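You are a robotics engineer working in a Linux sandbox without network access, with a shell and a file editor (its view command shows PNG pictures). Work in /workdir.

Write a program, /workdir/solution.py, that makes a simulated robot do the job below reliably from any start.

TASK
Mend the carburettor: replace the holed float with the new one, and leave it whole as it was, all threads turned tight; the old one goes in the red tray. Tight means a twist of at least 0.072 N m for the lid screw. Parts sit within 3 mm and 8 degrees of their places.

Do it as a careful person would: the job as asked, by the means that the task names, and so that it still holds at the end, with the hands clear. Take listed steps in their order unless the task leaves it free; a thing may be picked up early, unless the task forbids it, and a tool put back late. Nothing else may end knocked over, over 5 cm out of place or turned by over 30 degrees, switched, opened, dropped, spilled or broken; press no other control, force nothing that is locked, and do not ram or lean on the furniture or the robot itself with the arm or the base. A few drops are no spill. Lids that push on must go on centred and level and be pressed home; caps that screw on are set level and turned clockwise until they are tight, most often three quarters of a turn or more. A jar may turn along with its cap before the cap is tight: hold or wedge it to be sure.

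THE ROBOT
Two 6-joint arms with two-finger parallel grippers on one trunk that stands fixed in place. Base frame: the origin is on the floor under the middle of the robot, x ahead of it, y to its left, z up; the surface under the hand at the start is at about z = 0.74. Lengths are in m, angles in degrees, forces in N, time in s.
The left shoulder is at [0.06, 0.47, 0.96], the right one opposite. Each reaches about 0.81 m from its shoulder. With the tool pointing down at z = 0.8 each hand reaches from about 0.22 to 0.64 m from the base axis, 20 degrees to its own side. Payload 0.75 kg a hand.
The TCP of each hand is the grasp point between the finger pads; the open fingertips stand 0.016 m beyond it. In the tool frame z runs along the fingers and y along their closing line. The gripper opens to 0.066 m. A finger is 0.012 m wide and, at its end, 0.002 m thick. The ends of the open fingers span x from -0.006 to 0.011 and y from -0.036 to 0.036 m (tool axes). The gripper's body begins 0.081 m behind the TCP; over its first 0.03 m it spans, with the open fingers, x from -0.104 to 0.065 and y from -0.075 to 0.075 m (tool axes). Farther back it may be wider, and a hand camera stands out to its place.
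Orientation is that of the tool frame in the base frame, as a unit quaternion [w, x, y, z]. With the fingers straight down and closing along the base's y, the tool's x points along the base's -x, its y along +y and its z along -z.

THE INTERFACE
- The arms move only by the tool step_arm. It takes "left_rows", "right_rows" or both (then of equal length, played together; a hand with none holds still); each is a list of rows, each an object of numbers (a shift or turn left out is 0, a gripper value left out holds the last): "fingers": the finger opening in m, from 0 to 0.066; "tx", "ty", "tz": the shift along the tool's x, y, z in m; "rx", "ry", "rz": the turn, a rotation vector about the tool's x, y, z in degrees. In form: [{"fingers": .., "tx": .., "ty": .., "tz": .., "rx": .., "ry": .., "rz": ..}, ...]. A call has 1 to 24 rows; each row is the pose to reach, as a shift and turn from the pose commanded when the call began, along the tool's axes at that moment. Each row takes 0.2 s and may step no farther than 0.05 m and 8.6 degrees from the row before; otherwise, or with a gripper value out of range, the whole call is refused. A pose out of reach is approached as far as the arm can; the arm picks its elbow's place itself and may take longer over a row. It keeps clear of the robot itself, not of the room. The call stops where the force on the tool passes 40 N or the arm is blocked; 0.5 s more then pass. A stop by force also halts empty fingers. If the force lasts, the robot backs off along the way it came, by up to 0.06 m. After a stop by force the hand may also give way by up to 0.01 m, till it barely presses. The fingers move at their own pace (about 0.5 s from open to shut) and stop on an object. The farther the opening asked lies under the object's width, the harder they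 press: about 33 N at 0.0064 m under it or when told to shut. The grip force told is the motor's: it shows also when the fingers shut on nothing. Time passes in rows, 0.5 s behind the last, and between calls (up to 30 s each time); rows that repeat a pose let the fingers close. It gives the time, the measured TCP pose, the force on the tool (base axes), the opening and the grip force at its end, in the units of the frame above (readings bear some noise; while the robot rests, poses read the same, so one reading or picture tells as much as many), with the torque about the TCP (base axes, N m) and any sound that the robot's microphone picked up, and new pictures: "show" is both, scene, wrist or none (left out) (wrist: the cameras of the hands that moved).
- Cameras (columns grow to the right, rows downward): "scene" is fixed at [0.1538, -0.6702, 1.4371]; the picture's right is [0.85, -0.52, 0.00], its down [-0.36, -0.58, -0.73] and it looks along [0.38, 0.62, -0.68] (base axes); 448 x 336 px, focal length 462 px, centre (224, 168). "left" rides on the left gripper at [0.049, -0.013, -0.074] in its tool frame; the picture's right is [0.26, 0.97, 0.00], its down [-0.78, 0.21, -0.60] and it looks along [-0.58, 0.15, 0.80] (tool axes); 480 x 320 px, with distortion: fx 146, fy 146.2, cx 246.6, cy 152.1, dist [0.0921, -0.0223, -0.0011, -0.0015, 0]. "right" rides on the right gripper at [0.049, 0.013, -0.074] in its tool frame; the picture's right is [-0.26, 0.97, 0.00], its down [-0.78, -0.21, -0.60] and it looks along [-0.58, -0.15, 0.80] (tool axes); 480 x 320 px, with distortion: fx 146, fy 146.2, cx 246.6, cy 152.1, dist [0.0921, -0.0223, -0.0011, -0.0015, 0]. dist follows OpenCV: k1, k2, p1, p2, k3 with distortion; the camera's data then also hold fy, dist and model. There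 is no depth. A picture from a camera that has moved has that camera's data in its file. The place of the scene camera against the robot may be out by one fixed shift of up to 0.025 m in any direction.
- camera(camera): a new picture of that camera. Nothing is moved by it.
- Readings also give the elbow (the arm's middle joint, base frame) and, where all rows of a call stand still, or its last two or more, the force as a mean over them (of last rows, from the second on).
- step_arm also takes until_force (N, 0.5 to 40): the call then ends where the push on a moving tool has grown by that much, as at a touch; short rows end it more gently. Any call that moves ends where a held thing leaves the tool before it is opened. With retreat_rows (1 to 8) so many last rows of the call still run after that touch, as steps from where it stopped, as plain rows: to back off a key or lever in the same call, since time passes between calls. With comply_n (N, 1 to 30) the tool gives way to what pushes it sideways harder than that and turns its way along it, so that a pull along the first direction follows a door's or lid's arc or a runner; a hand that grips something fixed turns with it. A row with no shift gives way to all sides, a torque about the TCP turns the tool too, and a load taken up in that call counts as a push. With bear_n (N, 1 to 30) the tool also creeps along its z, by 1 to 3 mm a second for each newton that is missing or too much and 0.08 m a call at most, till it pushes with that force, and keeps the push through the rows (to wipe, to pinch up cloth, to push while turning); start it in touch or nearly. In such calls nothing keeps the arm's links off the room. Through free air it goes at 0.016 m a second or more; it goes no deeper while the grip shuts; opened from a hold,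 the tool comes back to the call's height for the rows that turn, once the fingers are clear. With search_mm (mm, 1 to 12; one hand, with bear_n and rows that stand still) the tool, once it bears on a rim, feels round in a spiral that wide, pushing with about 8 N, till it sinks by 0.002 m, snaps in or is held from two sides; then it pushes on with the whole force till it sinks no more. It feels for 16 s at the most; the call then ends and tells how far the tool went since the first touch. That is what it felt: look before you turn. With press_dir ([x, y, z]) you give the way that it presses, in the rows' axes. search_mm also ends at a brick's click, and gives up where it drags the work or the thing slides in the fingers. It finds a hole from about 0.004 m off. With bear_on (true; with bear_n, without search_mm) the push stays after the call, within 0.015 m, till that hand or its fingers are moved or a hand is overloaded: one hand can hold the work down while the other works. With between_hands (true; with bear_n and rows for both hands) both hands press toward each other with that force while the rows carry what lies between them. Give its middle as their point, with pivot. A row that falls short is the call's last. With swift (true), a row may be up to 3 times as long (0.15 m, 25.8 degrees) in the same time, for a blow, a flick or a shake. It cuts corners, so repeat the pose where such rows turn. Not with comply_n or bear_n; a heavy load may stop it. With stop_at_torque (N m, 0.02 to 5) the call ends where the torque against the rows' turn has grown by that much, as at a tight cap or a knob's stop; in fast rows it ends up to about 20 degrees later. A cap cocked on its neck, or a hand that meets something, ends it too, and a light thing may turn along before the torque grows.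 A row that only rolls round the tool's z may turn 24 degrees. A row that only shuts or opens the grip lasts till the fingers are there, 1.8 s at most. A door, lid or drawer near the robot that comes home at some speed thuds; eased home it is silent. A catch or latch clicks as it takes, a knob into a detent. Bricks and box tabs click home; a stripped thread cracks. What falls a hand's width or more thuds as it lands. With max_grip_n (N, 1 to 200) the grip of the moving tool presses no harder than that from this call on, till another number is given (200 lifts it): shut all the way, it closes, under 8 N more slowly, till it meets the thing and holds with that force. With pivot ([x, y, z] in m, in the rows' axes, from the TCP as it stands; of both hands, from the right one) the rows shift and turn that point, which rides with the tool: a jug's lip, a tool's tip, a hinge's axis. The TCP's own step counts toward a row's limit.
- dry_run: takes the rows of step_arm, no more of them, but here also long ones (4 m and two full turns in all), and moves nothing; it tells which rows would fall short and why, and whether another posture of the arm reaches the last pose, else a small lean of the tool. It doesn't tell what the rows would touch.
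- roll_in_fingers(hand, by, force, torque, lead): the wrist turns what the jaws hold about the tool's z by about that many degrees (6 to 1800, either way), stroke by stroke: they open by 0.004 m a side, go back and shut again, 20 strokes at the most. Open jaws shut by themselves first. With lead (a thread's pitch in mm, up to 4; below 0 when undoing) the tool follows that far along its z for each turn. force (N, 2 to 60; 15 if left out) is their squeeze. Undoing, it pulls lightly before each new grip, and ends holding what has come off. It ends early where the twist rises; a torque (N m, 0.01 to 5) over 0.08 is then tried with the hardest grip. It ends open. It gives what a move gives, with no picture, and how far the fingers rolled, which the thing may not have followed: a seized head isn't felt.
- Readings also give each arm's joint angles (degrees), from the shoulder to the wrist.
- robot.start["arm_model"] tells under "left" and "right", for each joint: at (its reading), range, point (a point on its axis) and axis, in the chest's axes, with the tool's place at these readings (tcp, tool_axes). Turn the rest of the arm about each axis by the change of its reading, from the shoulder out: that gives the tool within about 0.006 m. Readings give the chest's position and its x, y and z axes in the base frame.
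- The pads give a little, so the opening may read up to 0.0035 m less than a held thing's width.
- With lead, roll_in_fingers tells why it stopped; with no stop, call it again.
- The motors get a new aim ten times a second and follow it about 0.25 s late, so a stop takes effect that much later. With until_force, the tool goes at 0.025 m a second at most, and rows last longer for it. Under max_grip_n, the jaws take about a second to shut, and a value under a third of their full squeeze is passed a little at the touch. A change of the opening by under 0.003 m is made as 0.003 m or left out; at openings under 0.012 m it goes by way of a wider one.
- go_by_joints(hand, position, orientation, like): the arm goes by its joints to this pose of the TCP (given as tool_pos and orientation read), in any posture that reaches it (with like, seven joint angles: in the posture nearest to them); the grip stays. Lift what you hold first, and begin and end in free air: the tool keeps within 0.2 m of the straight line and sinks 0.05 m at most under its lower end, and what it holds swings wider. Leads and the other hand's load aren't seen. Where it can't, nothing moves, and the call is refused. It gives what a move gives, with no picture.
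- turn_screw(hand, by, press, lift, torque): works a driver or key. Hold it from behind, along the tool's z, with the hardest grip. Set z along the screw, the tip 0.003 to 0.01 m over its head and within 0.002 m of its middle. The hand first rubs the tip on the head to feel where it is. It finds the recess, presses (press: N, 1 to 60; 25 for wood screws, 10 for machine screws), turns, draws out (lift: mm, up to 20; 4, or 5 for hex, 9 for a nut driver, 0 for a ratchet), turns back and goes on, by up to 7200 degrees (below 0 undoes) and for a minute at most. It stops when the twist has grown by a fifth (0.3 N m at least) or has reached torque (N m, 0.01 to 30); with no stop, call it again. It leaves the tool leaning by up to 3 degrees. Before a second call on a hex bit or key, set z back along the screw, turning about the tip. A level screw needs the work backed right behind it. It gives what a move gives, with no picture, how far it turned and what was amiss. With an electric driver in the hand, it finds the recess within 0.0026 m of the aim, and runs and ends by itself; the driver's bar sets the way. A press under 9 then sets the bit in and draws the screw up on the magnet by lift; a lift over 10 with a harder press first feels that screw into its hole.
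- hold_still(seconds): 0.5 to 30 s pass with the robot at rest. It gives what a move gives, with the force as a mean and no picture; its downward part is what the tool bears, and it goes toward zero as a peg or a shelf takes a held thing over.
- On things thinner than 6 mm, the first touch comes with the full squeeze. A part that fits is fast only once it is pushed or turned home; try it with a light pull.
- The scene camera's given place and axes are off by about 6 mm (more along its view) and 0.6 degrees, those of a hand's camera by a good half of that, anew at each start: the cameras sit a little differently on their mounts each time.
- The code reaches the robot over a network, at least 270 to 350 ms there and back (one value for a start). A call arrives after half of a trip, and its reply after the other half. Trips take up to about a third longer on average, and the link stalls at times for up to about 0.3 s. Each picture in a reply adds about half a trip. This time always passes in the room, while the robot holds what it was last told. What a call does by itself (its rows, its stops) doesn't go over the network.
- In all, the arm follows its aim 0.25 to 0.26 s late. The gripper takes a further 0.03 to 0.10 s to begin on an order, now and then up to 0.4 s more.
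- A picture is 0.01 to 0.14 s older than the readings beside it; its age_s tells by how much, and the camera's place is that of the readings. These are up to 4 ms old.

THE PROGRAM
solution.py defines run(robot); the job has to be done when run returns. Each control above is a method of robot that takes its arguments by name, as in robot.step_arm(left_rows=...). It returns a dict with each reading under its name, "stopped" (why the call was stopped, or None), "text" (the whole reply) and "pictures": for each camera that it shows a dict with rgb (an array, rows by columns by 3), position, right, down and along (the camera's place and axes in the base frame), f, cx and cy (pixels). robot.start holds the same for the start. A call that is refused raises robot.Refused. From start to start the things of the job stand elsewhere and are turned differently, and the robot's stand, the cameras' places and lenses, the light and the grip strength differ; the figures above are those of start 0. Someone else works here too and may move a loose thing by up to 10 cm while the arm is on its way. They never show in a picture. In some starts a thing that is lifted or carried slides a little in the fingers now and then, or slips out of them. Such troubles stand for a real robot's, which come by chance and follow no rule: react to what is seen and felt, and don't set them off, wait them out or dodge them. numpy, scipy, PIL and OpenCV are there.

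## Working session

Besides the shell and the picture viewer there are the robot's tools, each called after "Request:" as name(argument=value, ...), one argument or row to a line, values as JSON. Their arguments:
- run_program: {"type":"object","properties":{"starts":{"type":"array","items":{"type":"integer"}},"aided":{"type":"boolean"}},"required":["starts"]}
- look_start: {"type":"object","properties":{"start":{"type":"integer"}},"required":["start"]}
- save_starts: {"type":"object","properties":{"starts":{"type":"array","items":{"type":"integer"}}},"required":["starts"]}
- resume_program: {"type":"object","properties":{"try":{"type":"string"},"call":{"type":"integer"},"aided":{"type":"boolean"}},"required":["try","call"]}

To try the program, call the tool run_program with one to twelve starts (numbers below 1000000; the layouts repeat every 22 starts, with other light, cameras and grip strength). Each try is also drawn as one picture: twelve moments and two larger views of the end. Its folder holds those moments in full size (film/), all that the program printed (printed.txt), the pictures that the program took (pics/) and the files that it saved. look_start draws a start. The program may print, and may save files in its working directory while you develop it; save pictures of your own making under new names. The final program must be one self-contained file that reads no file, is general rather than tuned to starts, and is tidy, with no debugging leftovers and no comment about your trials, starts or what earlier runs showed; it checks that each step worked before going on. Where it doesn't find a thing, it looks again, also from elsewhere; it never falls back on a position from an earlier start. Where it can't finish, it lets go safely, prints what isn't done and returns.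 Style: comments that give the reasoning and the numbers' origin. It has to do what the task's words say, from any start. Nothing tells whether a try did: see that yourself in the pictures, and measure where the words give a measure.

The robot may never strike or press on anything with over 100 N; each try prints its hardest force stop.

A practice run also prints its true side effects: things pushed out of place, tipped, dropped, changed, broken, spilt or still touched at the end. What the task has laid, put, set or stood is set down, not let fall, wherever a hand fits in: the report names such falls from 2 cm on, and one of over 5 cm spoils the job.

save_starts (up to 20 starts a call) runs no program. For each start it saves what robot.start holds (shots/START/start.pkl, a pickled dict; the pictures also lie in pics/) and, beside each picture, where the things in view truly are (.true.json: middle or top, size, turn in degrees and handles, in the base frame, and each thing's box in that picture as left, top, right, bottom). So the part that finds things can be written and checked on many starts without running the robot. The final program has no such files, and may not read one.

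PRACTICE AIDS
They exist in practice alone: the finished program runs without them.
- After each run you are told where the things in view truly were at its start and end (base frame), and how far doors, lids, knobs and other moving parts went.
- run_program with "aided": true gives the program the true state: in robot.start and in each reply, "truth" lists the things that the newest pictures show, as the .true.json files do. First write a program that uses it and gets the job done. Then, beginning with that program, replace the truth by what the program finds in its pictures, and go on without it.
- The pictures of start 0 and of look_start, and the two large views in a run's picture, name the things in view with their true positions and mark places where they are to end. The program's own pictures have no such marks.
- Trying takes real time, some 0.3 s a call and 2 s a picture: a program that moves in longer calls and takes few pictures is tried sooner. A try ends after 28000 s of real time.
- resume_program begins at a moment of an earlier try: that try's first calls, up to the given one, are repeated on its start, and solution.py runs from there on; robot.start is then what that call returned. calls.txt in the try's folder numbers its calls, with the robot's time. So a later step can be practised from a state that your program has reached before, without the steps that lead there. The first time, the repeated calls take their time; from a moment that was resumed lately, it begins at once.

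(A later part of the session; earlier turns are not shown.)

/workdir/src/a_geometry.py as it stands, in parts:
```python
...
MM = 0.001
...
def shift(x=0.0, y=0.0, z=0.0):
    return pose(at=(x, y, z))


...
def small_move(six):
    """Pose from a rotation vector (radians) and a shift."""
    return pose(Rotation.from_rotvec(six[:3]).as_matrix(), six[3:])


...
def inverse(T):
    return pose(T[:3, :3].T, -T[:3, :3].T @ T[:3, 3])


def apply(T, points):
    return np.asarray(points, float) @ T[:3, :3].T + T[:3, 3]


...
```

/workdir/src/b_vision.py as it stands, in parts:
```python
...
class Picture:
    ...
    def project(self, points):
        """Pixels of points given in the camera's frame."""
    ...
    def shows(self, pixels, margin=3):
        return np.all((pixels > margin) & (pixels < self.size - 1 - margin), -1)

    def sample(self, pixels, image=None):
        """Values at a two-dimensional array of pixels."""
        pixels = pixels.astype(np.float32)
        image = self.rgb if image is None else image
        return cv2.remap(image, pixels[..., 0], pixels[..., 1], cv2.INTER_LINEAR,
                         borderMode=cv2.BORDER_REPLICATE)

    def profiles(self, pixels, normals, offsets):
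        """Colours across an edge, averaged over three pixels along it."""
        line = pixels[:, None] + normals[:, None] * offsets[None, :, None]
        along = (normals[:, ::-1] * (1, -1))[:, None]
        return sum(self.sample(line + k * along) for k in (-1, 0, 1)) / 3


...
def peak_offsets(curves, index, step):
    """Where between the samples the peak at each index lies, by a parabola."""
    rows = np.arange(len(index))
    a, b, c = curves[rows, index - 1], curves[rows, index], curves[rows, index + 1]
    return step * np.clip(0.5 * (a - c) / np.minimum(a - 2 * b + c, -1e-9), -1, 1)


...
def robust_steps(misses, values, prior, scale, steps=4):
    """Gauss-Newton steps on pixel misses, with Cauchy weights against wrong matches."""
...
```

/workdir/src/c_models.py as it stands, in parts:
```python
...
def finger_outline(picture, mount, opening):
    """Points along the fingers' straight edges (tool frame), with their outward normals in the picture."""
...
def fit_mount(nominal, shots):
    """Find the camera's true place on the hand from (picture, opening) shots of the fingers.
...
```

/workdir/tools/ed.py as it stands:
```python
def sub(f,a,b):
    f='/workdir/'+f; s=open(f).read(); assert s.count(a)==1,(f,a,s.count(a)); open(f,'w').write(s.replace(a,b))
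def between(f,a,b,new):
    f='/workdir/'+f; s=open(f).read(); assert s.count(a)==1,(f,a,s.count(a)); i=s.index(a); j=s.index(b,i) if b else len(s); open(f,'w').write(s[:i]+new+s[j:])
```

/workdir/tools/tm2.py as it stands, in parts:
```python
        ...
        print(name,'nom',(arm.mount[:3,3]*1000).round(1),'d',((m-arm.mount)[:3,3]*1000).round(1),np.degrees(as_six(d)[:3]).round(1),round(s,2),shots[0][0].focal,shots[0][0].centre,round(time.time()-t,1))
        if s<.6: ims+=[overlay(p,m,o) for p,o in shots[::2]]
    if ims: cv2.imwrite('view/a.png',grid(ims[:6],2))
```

View /workdir/view/a.png

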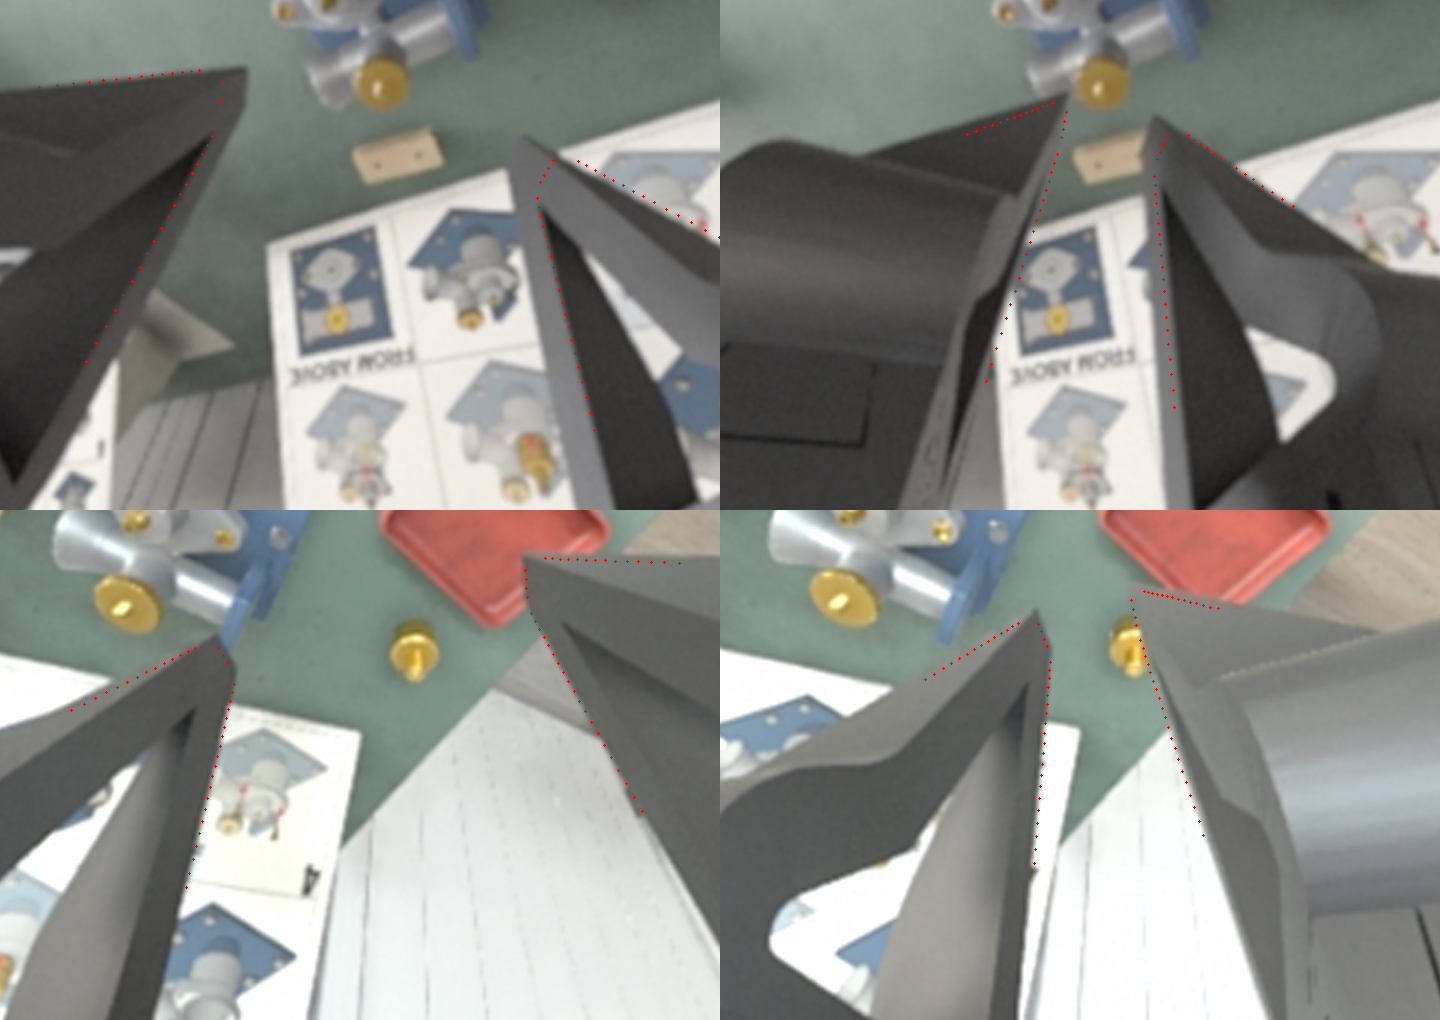

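```bash
cd /workdir; cat > /tmp/e4.py <<'EOF'
from ed import *
M='src/c_models.py'
between(M,"def fit_mount(",None,'''def fit_mount(nominal, shots):
    """Find the camera's true place on the hand from (picture, opening) shots of the fingers, the widest first.

    Returns the mount and the share of the fingers' outline that was matched.
    """
    def mount_of(values):
        return shift(*values[3:]) @ nominal @ small_move(np.r_[values[:3], 0, 0, 0])

    def difference(a, b):
        """The fingers are grey and may be as bright as the bench, so hue counts more than brightness."""
        step = a - b
        return np.linalg.norm(step - 0.7 * step.mean(-1, keepdims=True), axis=-1)

    # A mount is off by up to about 10 mm, too far to match edges at once: try a grid first.
    steps = np.arange(-12, 12.1, 1.5) * MM
    grid = np.stack(np.meshgrid(steps, steps, steps), -1).reshape(-1, 3)
    score = -(grid ** 2).sum(1) / (12 * MM) ** 2
    for picture, opening in shots:
        points, normals = finger_outline(picture, nominal, opening)
        pixels = picture.project(apply(inverse(nominal), points[None] - grid[:, None]))
        inner, outer = (picture.sample(pixels + k * normals) for k in (-2, 2))
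        # Beside a finger lies the same background as in the widest shot; beside one of its facets it doesn't.
        changed = difference(outer, shots[0][0].sample(pixels + 2 * normals))
        score += (np.minimum(difference(inner, outer), 15) - np.minimum(changed, 15)).sum(1) / 15
    values = np.r_[0, 0, 0, grid[np.argmax(score)]]

    prior = np.diag(1 / np.array([np.radians(0.3)] * 3 + [4 * MM] * 3) ** 2)
    for reach in (3, 2, 1.5, 1.5):
        matches = []
        for picture, opening in shots:
            points, normals = finger_outline(picture, mount_of(values), opening)
            pixels = picture.project(apply(inverse(mount_of(values)), points))
            offsets = np.arange(-reach - 1.5, reach + 1.51, 0.5)
            colours = picture.profiles(pixels, normals, offsets)
            rise = difference(colours[:, 4:], colours[:, :-4])
            index = np.argmax(rise[:, 1:-1], 1) + 1
            edges = pixels + normals * (offsets[index + 2] + peak_offsets(rise, index, 0.5))[:, None]
            found = picture.shows(pixels) & (rise.max(1) > 6)
            matches.append((picture, points[found], edges[found], normals[found]))

        def misses(v):
            to_camera = inverse(mount_of(v))
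            return np.concatenate([((picture.project(apply(to_camera, points)) - edges) * normals).sum(1)
                                   for picture, points, edges, normals in matches])

        values, _, _ = robust_steps(misses, values, prior, max(reach / 6, 0.3))
    return mount_of(values), (np.abs(misses(values)) < 0.7).sum() / (len(shots) * len(points))
''')
EOF
./py /tmp/e4.py; sed -i 's/if s<.6:/if s<.8:/' tools/tm2.py; ./py tools/tm2.py | cut -c1-110
```

```text
039_start0 right nom [ 48.7  12.4 -73.7] d [ 1.   3.3 -0.3] [ 0.2  0.  -0.2] 0.97 [146.  146.2] [246.6 152.1] 
048_start1 right nom [ 48.1  12.2 -74.1] d [-1.2 -0.   0.7] [ 0.   0.1 -0.1] 0.87 [146.  146.2] [246.6 152.1] 
048_start1 left nom [ 48.1 -12.4 -74.3] d [ 1.6  0.2 -0.7] [ 0.   0.1 -0.1] 0.93 [146.  146.2] [246.6 152.1] 0
048_start18 right nom [ 48.3  12.2 -74. ] d [ 4.3  5.4 -0.7] [ 0.1 -0.1  0.4] 0.83 [146.  146.2] [246.6 152.1]
048_start18 left nom [ 47.9 -12.6 -74.1] d [ 4.   5.7 -6.7] [-0.1  0.6 -0.1] 0.93 [146.  146.2] [246.6 152.1] 
048_start2 right nom [ 48.2  12.3 -73.9] d [-2.8 -1.5  1.4] [-0.1 -0.   0.2] 0.89 [146.  146.2] [246.6 152.1] 
052_start1 right nom [ 48.1  12.2 -74.1] d [-1.1 -0.   0.7] [-0.   0.1 -0.1] 0.82 [146.  146.2] [246.6 152.1] 
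052_start1 left nom [ 48.1 -12.4 -74.3] d [ 1.6  0.2 -0.7] [ 0.   0.1 -0.1] 0.89 [146.  146.2] [246.6 152.1] 0
052_start19 right nom [ 48.3  12.5 -74.2] d [-3.9  0.6  2.7] [-0.1  0.1 -0.1] 0.65 [146.  146.2] [246.6 152.1]
052_start19 left nom [ 48.3 -12.9 -74. ] d [-0.7 -1.5 -3.4] [-0.   0.1 -0.1] 0.92 [146.  146.2] [246.6 152.1] 
052_start2 right nom [ 48.2  12.3 -73.9] d [-2.8 -1.5  1.5] [-0.1 -0.   0.2] 0.92 [146.  146.2] [246.6 152.1] 
052_start7 right nom [ 48.4  12.6 -74.1] d [-5.2 -2.   2.1] [-0.   0.   0.4] 0.93 [146.  146.2] [246.6 152.1] 
052_start7 left nom [ 48.2 -12.4 -74.2] d [2.  1.4 1.1] [ 0.1  0.2 -0. ] 0.88 [146.  146.2] [246.6 152.1] 0.2
053_start15 right nom [ 48.3  12.4 -74.3] d [-1.3 -1.5  3. ] [0.1 0.1 0.2] 0.91 [146.  146.2] [246.6 152.1] 0.
053_start15 left nom [ 47.9 -12.5 -74.1] d [-3.6 -1.   2.9] [ 0.2 -0.1  0.3] 0.91 [146.  146.2] [246.6 152.1] 
053_start2 left nom [ 48.1 -12.7 -74.2] d [ 4.4 -1.5 -4.2] [-0.1 -0.1 -0.1] 0.82 [146.  146.2] [246.6 152.1] 0
053_start4 right nom [ 48.4  12.2 -73.7] d [ 1.3 -0.7 -0.7] [ 0.1 -0.   0.4] 0.73 [146.  146.2] [246.6 152.1] 
053_start9 right nom [ 48.4  12.2 -74. ] d [-3.7  1.3  2.2] [ 0.1  0.2 -0. ] 0.86 [146.  146.2] [246.6 152.1] 
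```

```bash
cd /workdir; ls; wc -l src/*.py; cat /tmp/e3.py | head -150
```

```text
exp
pics
py
runs
shots
solution.py
src
src_040
src_047
src_051
src_052
src_053
src_old
start0
tools
view
   66 src/a_geometry.py
  294 src/b_vision.py
  146 src/c_models.py
  317 src/d_arm.py
  271 src/e_things.py
  566 src/f_job.py
 1660 total
from ed import *
A='src/d_arm.py'; J='src/f_job.py'; T='src/e_things.py'; M='src/c_models.py'; H='exp/harness.py'
# arm
sub(A,'''    # What the readings are off by''','''    SAG = 4.5  # degrees that the shoulder hangs lower for each metre of reach (fitted to some 300 moves)
    # What the readings are off by''')
sub(A,'''        aim = inverse(self.forward(joints + self.lead)[0])
        rows = []
        for change, lead in zip(path, leads):
            six = as_six(aim @ self.forward(joints + change + lead)[0])
''','''        back, rows = inverse(self.aim(joints, self.lead)), []
        for change, lead in zip(path, leads):
            six = as_six(back @ self.aim(joints + change, lead))
''')
sub(A,'''    def drive(self''','''    def aim(self, joints, lead):
        """The pose that has to be commanded to hold these joints with this lead."""
        reach = np.linalg.norm((self.forward(joints)[0][:3, 3] - self.pivots[0])[:2])
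        return self.forward(joints + lead - self.SAG * reach * np.eye(6)[1])[0]

    def drive(self''')
sub(A,"- self.DEAD_BAND, 0, 0.2)","- self.DEAD_BAND, 0, 0.8)")
sub(A,'''    def travel(self''','''    def relax(self):
        """Stop pressing on what the tool has come down on."""
        self.drive([np.zeros(6)] * 2, [self.lead / 2, np.zeros(6)], touching=True)

    def travel(self''')
sub(A,'''        self.grip = reply[self.hand + "_grasp_force"]
''','''        self.grip = reply[self.hand + "_grasp_force"]
        self.force = np.array(reply[self.hand + "_ft_force"])
''')
# job
between(J,'''        Friction swamps''',"    def set_down(",'''        The arm is soft, so aiming 3 mm too deep presses with only a few newtons.
        """
        for beyond in (0.003, 0.005, 0.007):
            arm.move(shift(z=-beyond) @ target, pace=0.003, touching=True)
            height = arm.tool()[2, 3] - target[2, 3]
            if height < 1.5 * MM or arm.force[2] > 9:  # friction alone reads up to 5 N
                break
        return height

''')
sub(J,'''        thing, arm.held = arm.held, None
''','''        arm.relax()
        thing, arm.held = arm.held, None
''')
sub(J,'''        self.block_home = None\n''','')
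sub(J,"        for point in bench.VIEWS[1:4]:\n","        for point in bench.VIEWS[1:4]:\n")
s=open('/workdir/'+J).read().replace("(bench.tray, bench.new_float, bench.block)","(bench.tray, bench.new_float)"); open('/workdir/'+J,'w').write(s)
between(J,"        if thing is self.bench.block:\n            # The jaws","        return bearing\n\n    def lean_for","")
sub(J,'''        bearing = arm.bearing(T[:3, 3])
        if thing is self.bench.lid''','''        if thing is self.bench.lid''')
sub(J,"        return bearing\n\n    def lean_for","        return arm.bearing(T[:3, 3])\n\n    def lean_for")
sub(J,'''        if thing is self.bench.block:
            yaw = 180 * round(yaw / 180)
''','')
between(J,"    def draw_out(","    def tighten(",'''    def comes_loose(self, arm, screw):
        """Pull lightly on a screw while turning it, and let it down again; returns whether it came."""
        self.stroke(arm, screw, 1, self.STROKE - 25)
        low, point = arm.tool(), apply(arm.tool(), screw.pad)
        screw.hold = self.hold_of(arm, screw, self.bench.lid_hole(screw) @ shift(z=Screw.TRAVEL))
        # The arm is so soft that a thread which still holds just keeps it down.
        arm.move(shift(*point) @ shift(z=0.006) @ turn("z", 20) @ shift(*-point) @ low, pace=0.003, touching=True)
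        rise = arm.tool()[2, 3] - low[2, 3]
        came = arm.opening > screw.width / 2 and rise > 0.003
        print("PULL", round(rise * 1000, 1), arm.force, arm.opening)
        if self.lower(arm, shift(z=-rise) @ arm.tool()) > 0.003 and came:
            screw.seated, arm.held = False, screw
            self.plant(arm, screw)
        return came

    def plant(self, arm, screw):
        """Stand the held screw in its hole. With a millimetre of play it may take some pecks."""
        bench, hole = self.bench, self.bench.lid_hole(screw)
        tip = shift(z=-SHANK * MM)

        def target(height, aside=0.0):
            T = hole @ shift(y=aside, z=height) @ inverse(tip)
            return arm.within_reach(self.holding_at(arm, T, -90 * arm.side), (screw.hold @ tip)[:3, 3])

        # The pads fix the screw's tip crosswise, but along them it may have tipped unseen.
        for aside in MM * np.array([0, 0, 1, -1, 0, 2, -2, 1, -1, 3, -3, 0, 4, -4, 2, -2]):
            arm.move(shift(z=0.008) @ arm.tool(), pace=0.004)
            arm.move(target(0.007), pace=0.008)
            bench.fit_hold(arm, bench.look(arm))
            arm.settle(target(0.003, aside), 0.5 * MM, 1 * MM, tries=15)
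            arm.move(target(-0.005, aside), pace=0.002, touching=True)
            if (hole - arm.tool() @ screw.hold @ tip)[2, 3] > 0.002 and self.lower(arm, target(-0.006, aside)) < 1.5 * MM:
                self.release(arm).pose = None
                screw.seated = True
                return
        raise Failure(f"the {screw.name} will not go into its hole")

    def loosen(self, screw):
        """Undo a screw until its thread lets go. It stays in the lid's hole, where it cannot get lost."""
        arm = self.use(screw.arm)
        for _ in range(8):
            if self.inspect(arm, screw) > 0.9 * MM:
                break
            self.wind(arm, screw, 1, 3, pace=4.0)  # a tight screw gives way only slowly to fingers
            self.wind(arm, screw, 1, 9)
        else:
            raise Failure(f"the {screw.name} will not come undone")
        for _ in range(8):
            self.wind(arm, screw, 1, max(round((Screw.TRAVEL - screw.lift) / self.RISE), 0) + 2)
            if self.comes_loose(arm, screw):
                self.inspect(arm, screw)
                return
        raise Failure(f"the {screw.name} will not come out of its thread")

''')
between(J,"    def return_block(","    def steps(","")
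between(J,'''            ("take the right screw out"''','''            ("lift the lid off"''','''            ("undo the right screw", self.loosen, right),
            ("undo the left screw", self.loosen, left),
''')
between(J,'''            ("put the left screw back"''','''            ("tighten the right screw"''','')
sub(J,'''            ("put the screw block back", self.return_block),\n''','')
sub(J,"self.fit_in(arm, SEAT, SPIGOT * MM, None)","self.fit_in(arm, SEAT, (SHANK - LID_TOP) * MM, None)")
# things
sub(T,'''        self.block = Thing("screw block", BLOCK, 7.5, (3, 0, 14), 31.5, 60)\n''','')
sub(T,"self.new_float, self.block, self.tray","self.new_float, self.tray")
sub(T,"        self.parked = False  # in the block\n","")
between(T,"    def block_hole(","    def place_of(","")
between(T,"        if thing in self.screws and thing.seated:","        return thing.pose\n",'''        if thing in self.screws and thing.seated:
            lid, lift = self.place_of(arm, self.lid), thing.lift if self.lid.seated else 0.0
            return None if lid is None else lid @ inverse(SEAT) @ self.lid_hole(thing) @ shift(z=lift)
''')
sub(T,"riders = [screw for screw in self.screws if screw.parked] if thing is self.block else []","riders = self.screws if thing is self.lid else []")
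between(M,"BLOCK_TOP = 12.0","\n\ndef moved(","")
# harness
sub(H,"after(Job,'draw_out',lambda r,j,arm,s:say('draw',r,arm.opening,show(arm.tool())))","after(Job,'comes_loose',lambda r,j,arm,s:say('loose',r))")
sub(H,"after(Bench,'check_lid',lambda r,b,arm:say('lid check',r,vs(b.lid,b.lid.pose)))","""def screws_truth():
    return [(((np.array(t['centre'])-H.origin)*1000-(0,0,66.3)).round(1).tolist(),t['tilt']) for t in H.truth if t['name']=='lid screw' and 'centre' in t] if H.origin is not None else ''
after(Bench,'check_lid',lambda r,b,arm:say('lid check',r,vs(b.lid,b.lid.pose),screws_truth()))""")
sub(H,"say('lowered',round(r*1000,1),'miss',arm.miss(T)[3:]*1000)","say('lowered',round(r*1000,1),'miss',arm.miss(T)[3:]*1000,'fz',arm.force[2])")
```

```bash
cd /workdir; cat src/d_arm.py
```

```text
# ----------------------------------------------------------------------- arms

DOWN = pose(np.diag([-1.0, 1.0, -1.0]))  # fingers down, closing along y, camera on the robot's side
OPEN = 0.066
BENCH_HEIGHT = 0.74
CRUISE = 0.165  # height of the TCP at which a held float clears the carburettor (0.1 m) by 15 mm
UPRIGHT_REACH = 0.58  # from the shoulder, with the fingers straight down


class Failure(Exception):
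    """A step of the job that could not be done."""


class Mishap(Failure):
    """Something that a fresh look and another attempt may put right."""


def hand_pose(point, yaw, lean=0.0, pad=(0.0, 0.0, 0.0)):
    """The tool with its `pad` at a point, and its fingers leaning toward `yaw` about their closing line."""
    return shift(*point) @ turn("z", yaw) @ turn("y", -lean) @ DOWN @ shift(*-np.asarray(pad))


class Arm:
    """One arm: its kinematics, what its readings are off by, and its joints' friction.

    All poses given to it and by it are true poses of the tool in the work frame.
    """

    JOINTS = [0, 1, 3, 4, 5, 6]  # the third of the seven listed joints is fixed
    # A joint stays put until its aim leads it by this many degrees (seen in 1 mm steps to and fro).
    DEAD_BAND = np.array([0.33, 0.68, 0.52, 0.10, 0.12, 0.05])
    # What the readings are off by: six joint offsets (degrees), a shift, and a
    # small turn and shift of the tool that holds only nearby.
    NEARBY = np.array([np.radians(0.2)] * 3 + [0.5 * MM] * 3)
    DOUBT = np.r_[1.0, 1.0, 1.0, 2.5, 2.5, 2.5, 25 * MM, 25 * MM, 12 * MM, NEARBY]

    def __init__(self, robot, hand):
        self.robot, self.hand = robot, hand
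        model = robot.start["arm_model"][hand]
        chest = pose(np.array(robot.start["chest axes"], float).T, robot.start["chest position"])
        self.axes = unit(np.array(model["axis"])[self.JOINTS] @ chest[:3, :3].T)
        self.pivots = apply(chest, np.array(model["point"])[self.JOINTS])
        self.zero = np.array(model["at"])[self.JOINTS]
        self.limits = np.array(model["range"])[self.JOINTS]
        u, _, vt = np.linalg.svd(np.array(model["tool_axes"]).T)
        self.rest = chest @ pose(u @ vt, model["tcp"])
        self.origin = np.array([0.0, 0.0, BENCH_HEIGHT])  # of the work frame, in the base frame
        self.error = np.zeros(15)
        self.doubt = np.diag(self.DOUBT ** 2)
        self.lead = np.zeros(6)  # of each joint's aim over the joint
        self.side = 1 if hand == "left" else -1
        self.held = None
        self.read = None
        self.take(robot.start)
        self.mount = inverse(self.read) @ Picture(robot.start["pictures"][hand]).read

    # -- kinematics

    def forward(self, joints):
        """Tool pose in the base frame, and its turn and shift (tool axes) per degree of each joint."""
        turns = Rotation.from_rotvec(self.axes * np.radians(joints - self.zero)[:, None]).as_matrix()
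        T, axes, pivots = np.eye(4), [], []
        for rot, axis, pivot in zip(turns, self.axes, self.pivots):
            axes.append(T[:3, :3] @ axis)
            pivots.append(apply(T, pivot))
            T = T @ pose(rot, pivot - rot @ pivot)
        T = T @ self.rest
        slopes = np.c_[axes @ T[:3, :3], np.cross(axes, T[:3, 3] - pivots) @ T[:3, :3]]
        return T, np.radians(slopes.T)

    def solve(self, T, joints):
        """Joints for a tool pose in the base frame, from a guess; None if there are none."""
        weight = np.array([0.2] * 3 + [1.0] * 3)
        for _ in range(40):
            here, slopes = self.forward(joints)
            miss, slopes = as_six(inverse(here) @ T) * weight, slopes * weight[:, None]
            if np.linalg.norm(miss) < 2e-5:
                return joints
            step = np.linalg.solve(slopes.T @ slopes + 1e-9 * np.eye(6), slopes.T @ miss)
            joints = joints + step * min(1.0, 20 / np.abs(step).max())
            joints[2] = max(joints[2], self.limits[2, 0])  # the elbow stays bent upward
        return None

    def offset(self, points):
        """Level way from the shoulder to points in the work frame."""
        return np.asarray(points)[..., :2] + (self.origin - self.error[6:9] - self.pivots[0])[:2]

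    def distance(self, points):
        return np.linalg.norm(self.offset(points), axis=-1)

    def bearing(self, point):
        x, y = self.offset(point)
        return float(np.degrees(np.arctan2(y, x)))

    def posture(self, target):
        """Joints for a target, or None unless they are well within their ranges."""
        goal = shift(*(self.origin - self.error[6:9])) @ target
        waist = self.bearing(target[:3, 3])
        roll = wrap(waist - yaw_of(target @ DOWN))
        sense = np.sign(self.axes[0, 2])  # the left arm counts these two joints the other way round
        joints = self.solve(goal, np.array([sense * waist, 40, 60, 0, 80, sense * roll]))
        if joints is None:
            return None
        joints = joints - self.error[:6]
        # A nearly straight elbow can hardly be steered, and the robot stops it at about 12 degrees.
        low, high = self.limits[:, 0] + (3, 3, 16, 3, 3, 4), self.limits[:, 1] - (3, 3, 3, 3, 3, 4)
        return joints if np.all((joints > low) & (joints < high)) else None

    def within_reach(self, target, pad=(0.0, 0.0, 0.0)):
        """The target, leant outward about the tool's point `pad` just as far as the arm needs."""
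        point = apply(target, pad)
        about = shift(*point) @ turn("z", self.bearing(point))
        for lean in np.r_[0:10, 10:46:3]:
            leant = about @ turn("y", -lean) @ inverse(about) @ target
            if self.posture(leant) is not None:
                return leant
        raise Mishap(f"the {self.hand} hand cannot reach that far")

    def view_of(self, point, height, swing=0.0):
        """The steepest pose, with the TCP at a height, from which the camera sees a point on the bench."""
        for lean in range(0, 49, 3):
            rot = (turn("z", self.bearing(point)) @ turn("y", -lean) @ turn("z", swing) @ DOWN)[:3, :3]
            # The picture is clear from 12 degrees behind the tool's axis to the fingertips, 30 degrees ahead of it.
            ray, camera = rot @ (-np.tan(np.radians(10)), 0, 1), rot @ self.mount[:3, 3]
            view = pose(rot, np.r_[point[:2], 0] + ray * (height + camera[2]) / ray[2] - camera)
            joints = self.posture(view)
            if joints is not None and joints[2] > 35:
                return view
        return self.within_reach(view)

    # -- readings

    def take(self, reply):
        before = self.read
        w, x, y, z = reply[self.hand + "_orientation"]
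        self.read = pose(Rotation.from_quat([x, y, z, w]).as_matrix(), reply[self.hand + "_tool_pos"])
        self.joints = np.array(reply[self.hand + "_joint angles"], float)[self.JOINTS]
        self.opening = reply[self.hand + "_gripper_width"]
        self.grip = reply[self.hand + "_grasp_force"]
        if before is not None:
            # The part of the error that holds only nearby fades over some 6 cm or 60 degrees.
            way = inverse(before) @ self.read
            kept = np.exp(-np.linalg.norm(way[:3, 3]) / 0.06 - angle_of(way) / 60 - 0.05)
            fade = np.r_[np.ones(9), np.full(6, kept)]
            self.error = self.error * fade
            self.doubt = self.doubt * np.outer(fade, fade) + np.diag((1 - fade ** 2) * self.DOUBT ** 2)

    def tool(self, error=None):
        """Where the tool truly is."""
        error = self.error if error is None else error
        bend = self.forward(self.joints + error[:6])[0] @ inverse(self.forward(self.joints)[0])
        return shift(*(error[6:9] - self.origin)) @ bend @ self.read @ small_move(error[9:])

    def camera(self):
        return self.tool() @ self.mount

    def fingers(self):
        """The fingers as solids in the camera's frame."""
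        return [(solid, inverse(self.mount) @ shift(y=side * self.opening / 2))
                for side, solids in FINGERS.items() for solid in solids]

    def look(self):
        data = self.robot.camera(camera=self.hand)["pictures"][self.hand]
        return Picture(data)

    def locate(self, picture, solids, others=(), reaches=(4, 3, 2)):
        """Learn the tool's true pose from a picture of solids that stand in the work frame."""
        tool = self.tool()
        slopes = np.array([as_six(inverse(tool) @ self.tool(self.error + 1e-6 * e)) / 1e-6
                           for e in np.eye(15)]).T
        fit = fit_model(picture, solids, lambda v: inverse(tool @ small_move(v) @ self.mount),
                        slopes @ self.doubt @ slopes.T, self.fingers() + list(others), reaches)
        fit.used = fit.matched >= 25 and fit.share >= 0.6
        if fit.used:
            self.doubt = np.linalg.inv(np.linalg.inv(self.doubt) + slopes.T @ fit.information @ slopes)
            self.error = self.error + self.doubt @ slopes.T @ (fit.pull + fit.information @ fit.values)
        return fit

    # -- moves

    def play(self, rows, **options):
        reply = self.robot.step_arm(**{self.hand + "_rows": rows}, **options)
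        self.take(reply)
        if self.held and self.opening < self.held.width / 2:
            thing, self.held = self.held, None
            raise Mishap(f"the {thing.name} slipped out of the fingers")
        return reply

    def set_fingers(self, opening):
        self.play([{"fingers": float(opening)}] * 2)

    def drive(self, path, leads, fingers=None, touching=False, **options):
        """Play joint changes `path`, with each joint's aim led by `leads`."""
        joints, before = self.joints, self.read
        aim = inverse(self.forward(joints + self.lead)[0])
        rows = []
        for change, lead in zip(path, leads):
            six = as_six(aim @ self.forward(joints + change + lead)[0])
            row = dict(zip(("rx", "ry", "rz", "tx", "ty", "tz"), map(float, np.r_[np.degrees(six[:3]), six[3:]])))
            if fingers is not None:
                row["fingers"] = float(fingers)
            rows.append(row)
        reply = self.play(rows, **options)
        if reply["stopped"]:
            self.lead = np.array(leads[-1], float)
        else:
            gone = self.joints - joints + self.rounding(self.forward(joints)[0] @ inverse(before) @ self.read)
            # A joint that has moved freely trails its aim by its dead band; what seems more is sag.
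            # Any other may be held by a contact, and would leap when let go if its lead were lost track of.
            limit = self.DEAD_BAND + 2.0 * (touching | (np.abs(gone) < 0.08))
            self.lead = np.clip(path[-1] + leads[-1] - gone, -limit, limit)
        return reply

    def rounding(self, T):
        """What a pose says the joints' readings, which come in tenths of a degree, have lost."""
        here, slopes = self.forward(self.joints)
        weight = 1 / np.array([np.radians(0.05)] * 3 + [0.05 * MM] * 3)
        slopes, miss = slopes * weight[:, None], as_six(inverse(here) @ T) * weight
        return np.clip(np.linalg.solve(slopes.T @ slopes + np.eye(6) / 0.04 ** 2, slopes.T @ miss), -0.1, 0.1)

    def move(self, target, fingers=None, pace=0.025, **options):
        """Go straight to a pose, `pace` metres a row at most, with the joints' friction taken up."""
        here = self.tool()
        way = as_six(inverse(here) @ target)
        length = max(np.linalg.norm(way[3:]) / pace, np.degrees(np.linalg.norm(way[:3])) / 6.5)
        if length > 18:
            reply = self.move(here @ small_move(way / 2), fingers, pace, **options)
            return reply if reply["stopped"] else self.move(target, fingers, pace, **options)
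        # The last rows are short, or the arm would slide on past its aim.
        steps = np.r_[np.ones(int(np.ceil(length))), 0.5, 0.2]
        first = self.joints + self.error[:6]
        start, joints = self.forward(first)[0], [first]
        for share in np.cumsum(steps) / steps.sum():
            joints.append(self.solve(start @ small_move(way * share), joints[-1]))
            if joints[-1] is None:
                raise Mishap(f"the {self.hand} hand cannot reach that far")
        path = np.array(joints) - first
        pushes = np.diff(path, axis=0) / (steps / steps.sum())[:, None]
        leads = self.DEAD_BAND * np.clip(pushes / 0.05, -1, 1)
        return self.drive(path, np.vstack([leads[:1], leads]), fingers, **options)

    def travel(self, target, fingers=None):
        """Go to a pose over the top of everything on the bench."""
        stops = [self.within_reach(shift(z=CRUISE - T[2, 3]) @ T)
                 for T in (self.tool(), target) if T[2, 3] < CRUISE - 0.01]
        for stop in stops + [target]:
            if self.move(stop, fingers)["stopped"]:
                raise Mishap(f"the {self.hand} arm met something on its way")

    def miss(self, target):
        """Turn and shift from the tool to a target, in the tool's axes."""
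        return as_six(inverse(self.tool()) @ target)

    def settle(self, target, aside=0.9 * MM, along=0.35 * MM, degrees=1.0, tries=10):
        """Creep up on a nearby pose, to within `aside` across the fingers and `along` them.

        The wrist has little friction, so it does the finest part. Even so a joint
        slips by up to 0.3 degrees at a time, and several tries may be needed.
        """
        weight = 1 / np.array([np.radians(degrees)] * 3 + [aside, aside, along])
        for _ in range(tries):
            miss = self.miss(target) * weight
            if max(np.linalg.norm(miss[:3]), np.linalg.norm(miss[3:5]), abs(miss[5])) < 1:
                return True
            if np.abs(miss / weight)[:3].max() > 0.06 or np.abs(miss / weight)[3:].max() > 0.008:
                self.move(target, pace=0.006)
                continue
            slopes = self.forward(self.joints)[1] * weight[:, None]
            options = []
            for heavy in np.ndindex(2, 2, 2):
                used = slopes * np.r_[heavy, 1, 1, 1]
                change = np.linalg.solve(used.T @ used + 0.01 * np.eye(6), used.T @ miss)
                options.append((np.sum((miss - used @ change) ** 2) + 0.2 * sum(heavy), change))
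            change = 0.8 * min(options, key=lambda option: option[0])[1]
            # A joint that would not budge is pushed a little harder.
            harder = np.clip(self.lead * np.sign(change) - self.DEAD_BAND, 0, 0.2)
            lead = (self.DEAD_BAND + harder) * np.clip(change / 0.04, -1, 1)
            self.drive([change * 0.3, change], [lead] * 2)
        return False

    def swivel(self, rest, point, degrees, fingers, pace=20.0):
        """Set the fingers, then turn about the upright through the tool's `point`, and end with the tips pressed down.

        `rest` is the pose at which they touch. The wrist alone steers, leaning by
        a degree or so, since the other joints cannot be moved by so little.
        """
        first, here = self.joints + self.error[:6], self.tool()
        base = here @ inverse(self.forward(first)[0])
        home = self.solve(inverse(base) @ rest, first)
        if home is None:
            raise Mishap(f"the {self.hand} hand cannot reach that far")

        def state(change):
            T = base @ self.forward(first + change)[0]
            return np.r_[apply(T, point)[:2] / MM, yaw_of(T @ inverse(here))]

        start, end = state(np.zeros(6)), np.r_[apply(rest, point)[:2] / MM, degrees]
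        path = [np.zeros(6)]
        for goal in np.linspace(start, end, max(int(np.ceil(abs(degrees) / pace)), 2) + 1)[1:]:
            change = path[-1].copy()
            for _ in range(3):
                now = state(change)
                slopes = np.array([(state(change + 0.01 * e) - now) / 0.01 for e in np.eye(6)[3:]]).T
                change[3:] += np.linalg.solve(slopes, goal - now)
            path.append(change)
        # Shoulder and elbow press with some 3 N. Open tips would drag the hand about, so they are eased meanwhile.
        down = self.forward(first)[1][5] * (0, 1, 1, 0, 0, 0)
        homing, friction = (home - first) * (1, 1, 1, 0, 0, 0), self.DEAD_BAND * np.sign(down)
        pressed = homing + friction + 0.6 * down / abs(down[1])
        turning = homing - 0.3 * friction if fingers else pressed
        wrist = [self.DEAD_BAND * np.clip(step / 0.05, -1, 1) for step in np.diff(path, axis=0)]
        # The first row does not move, so it lasts until the fingers are there.
        leads = [self.lead] + [turning + lead for lead in wrist] + [pressed + wrist[-1]] * (2 if fingers else 1)
        path += path[-1:] * (len(leads) - len(path))
        return self.drive(path, leads, fingers, touching=True, swift=pace > 8)
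```

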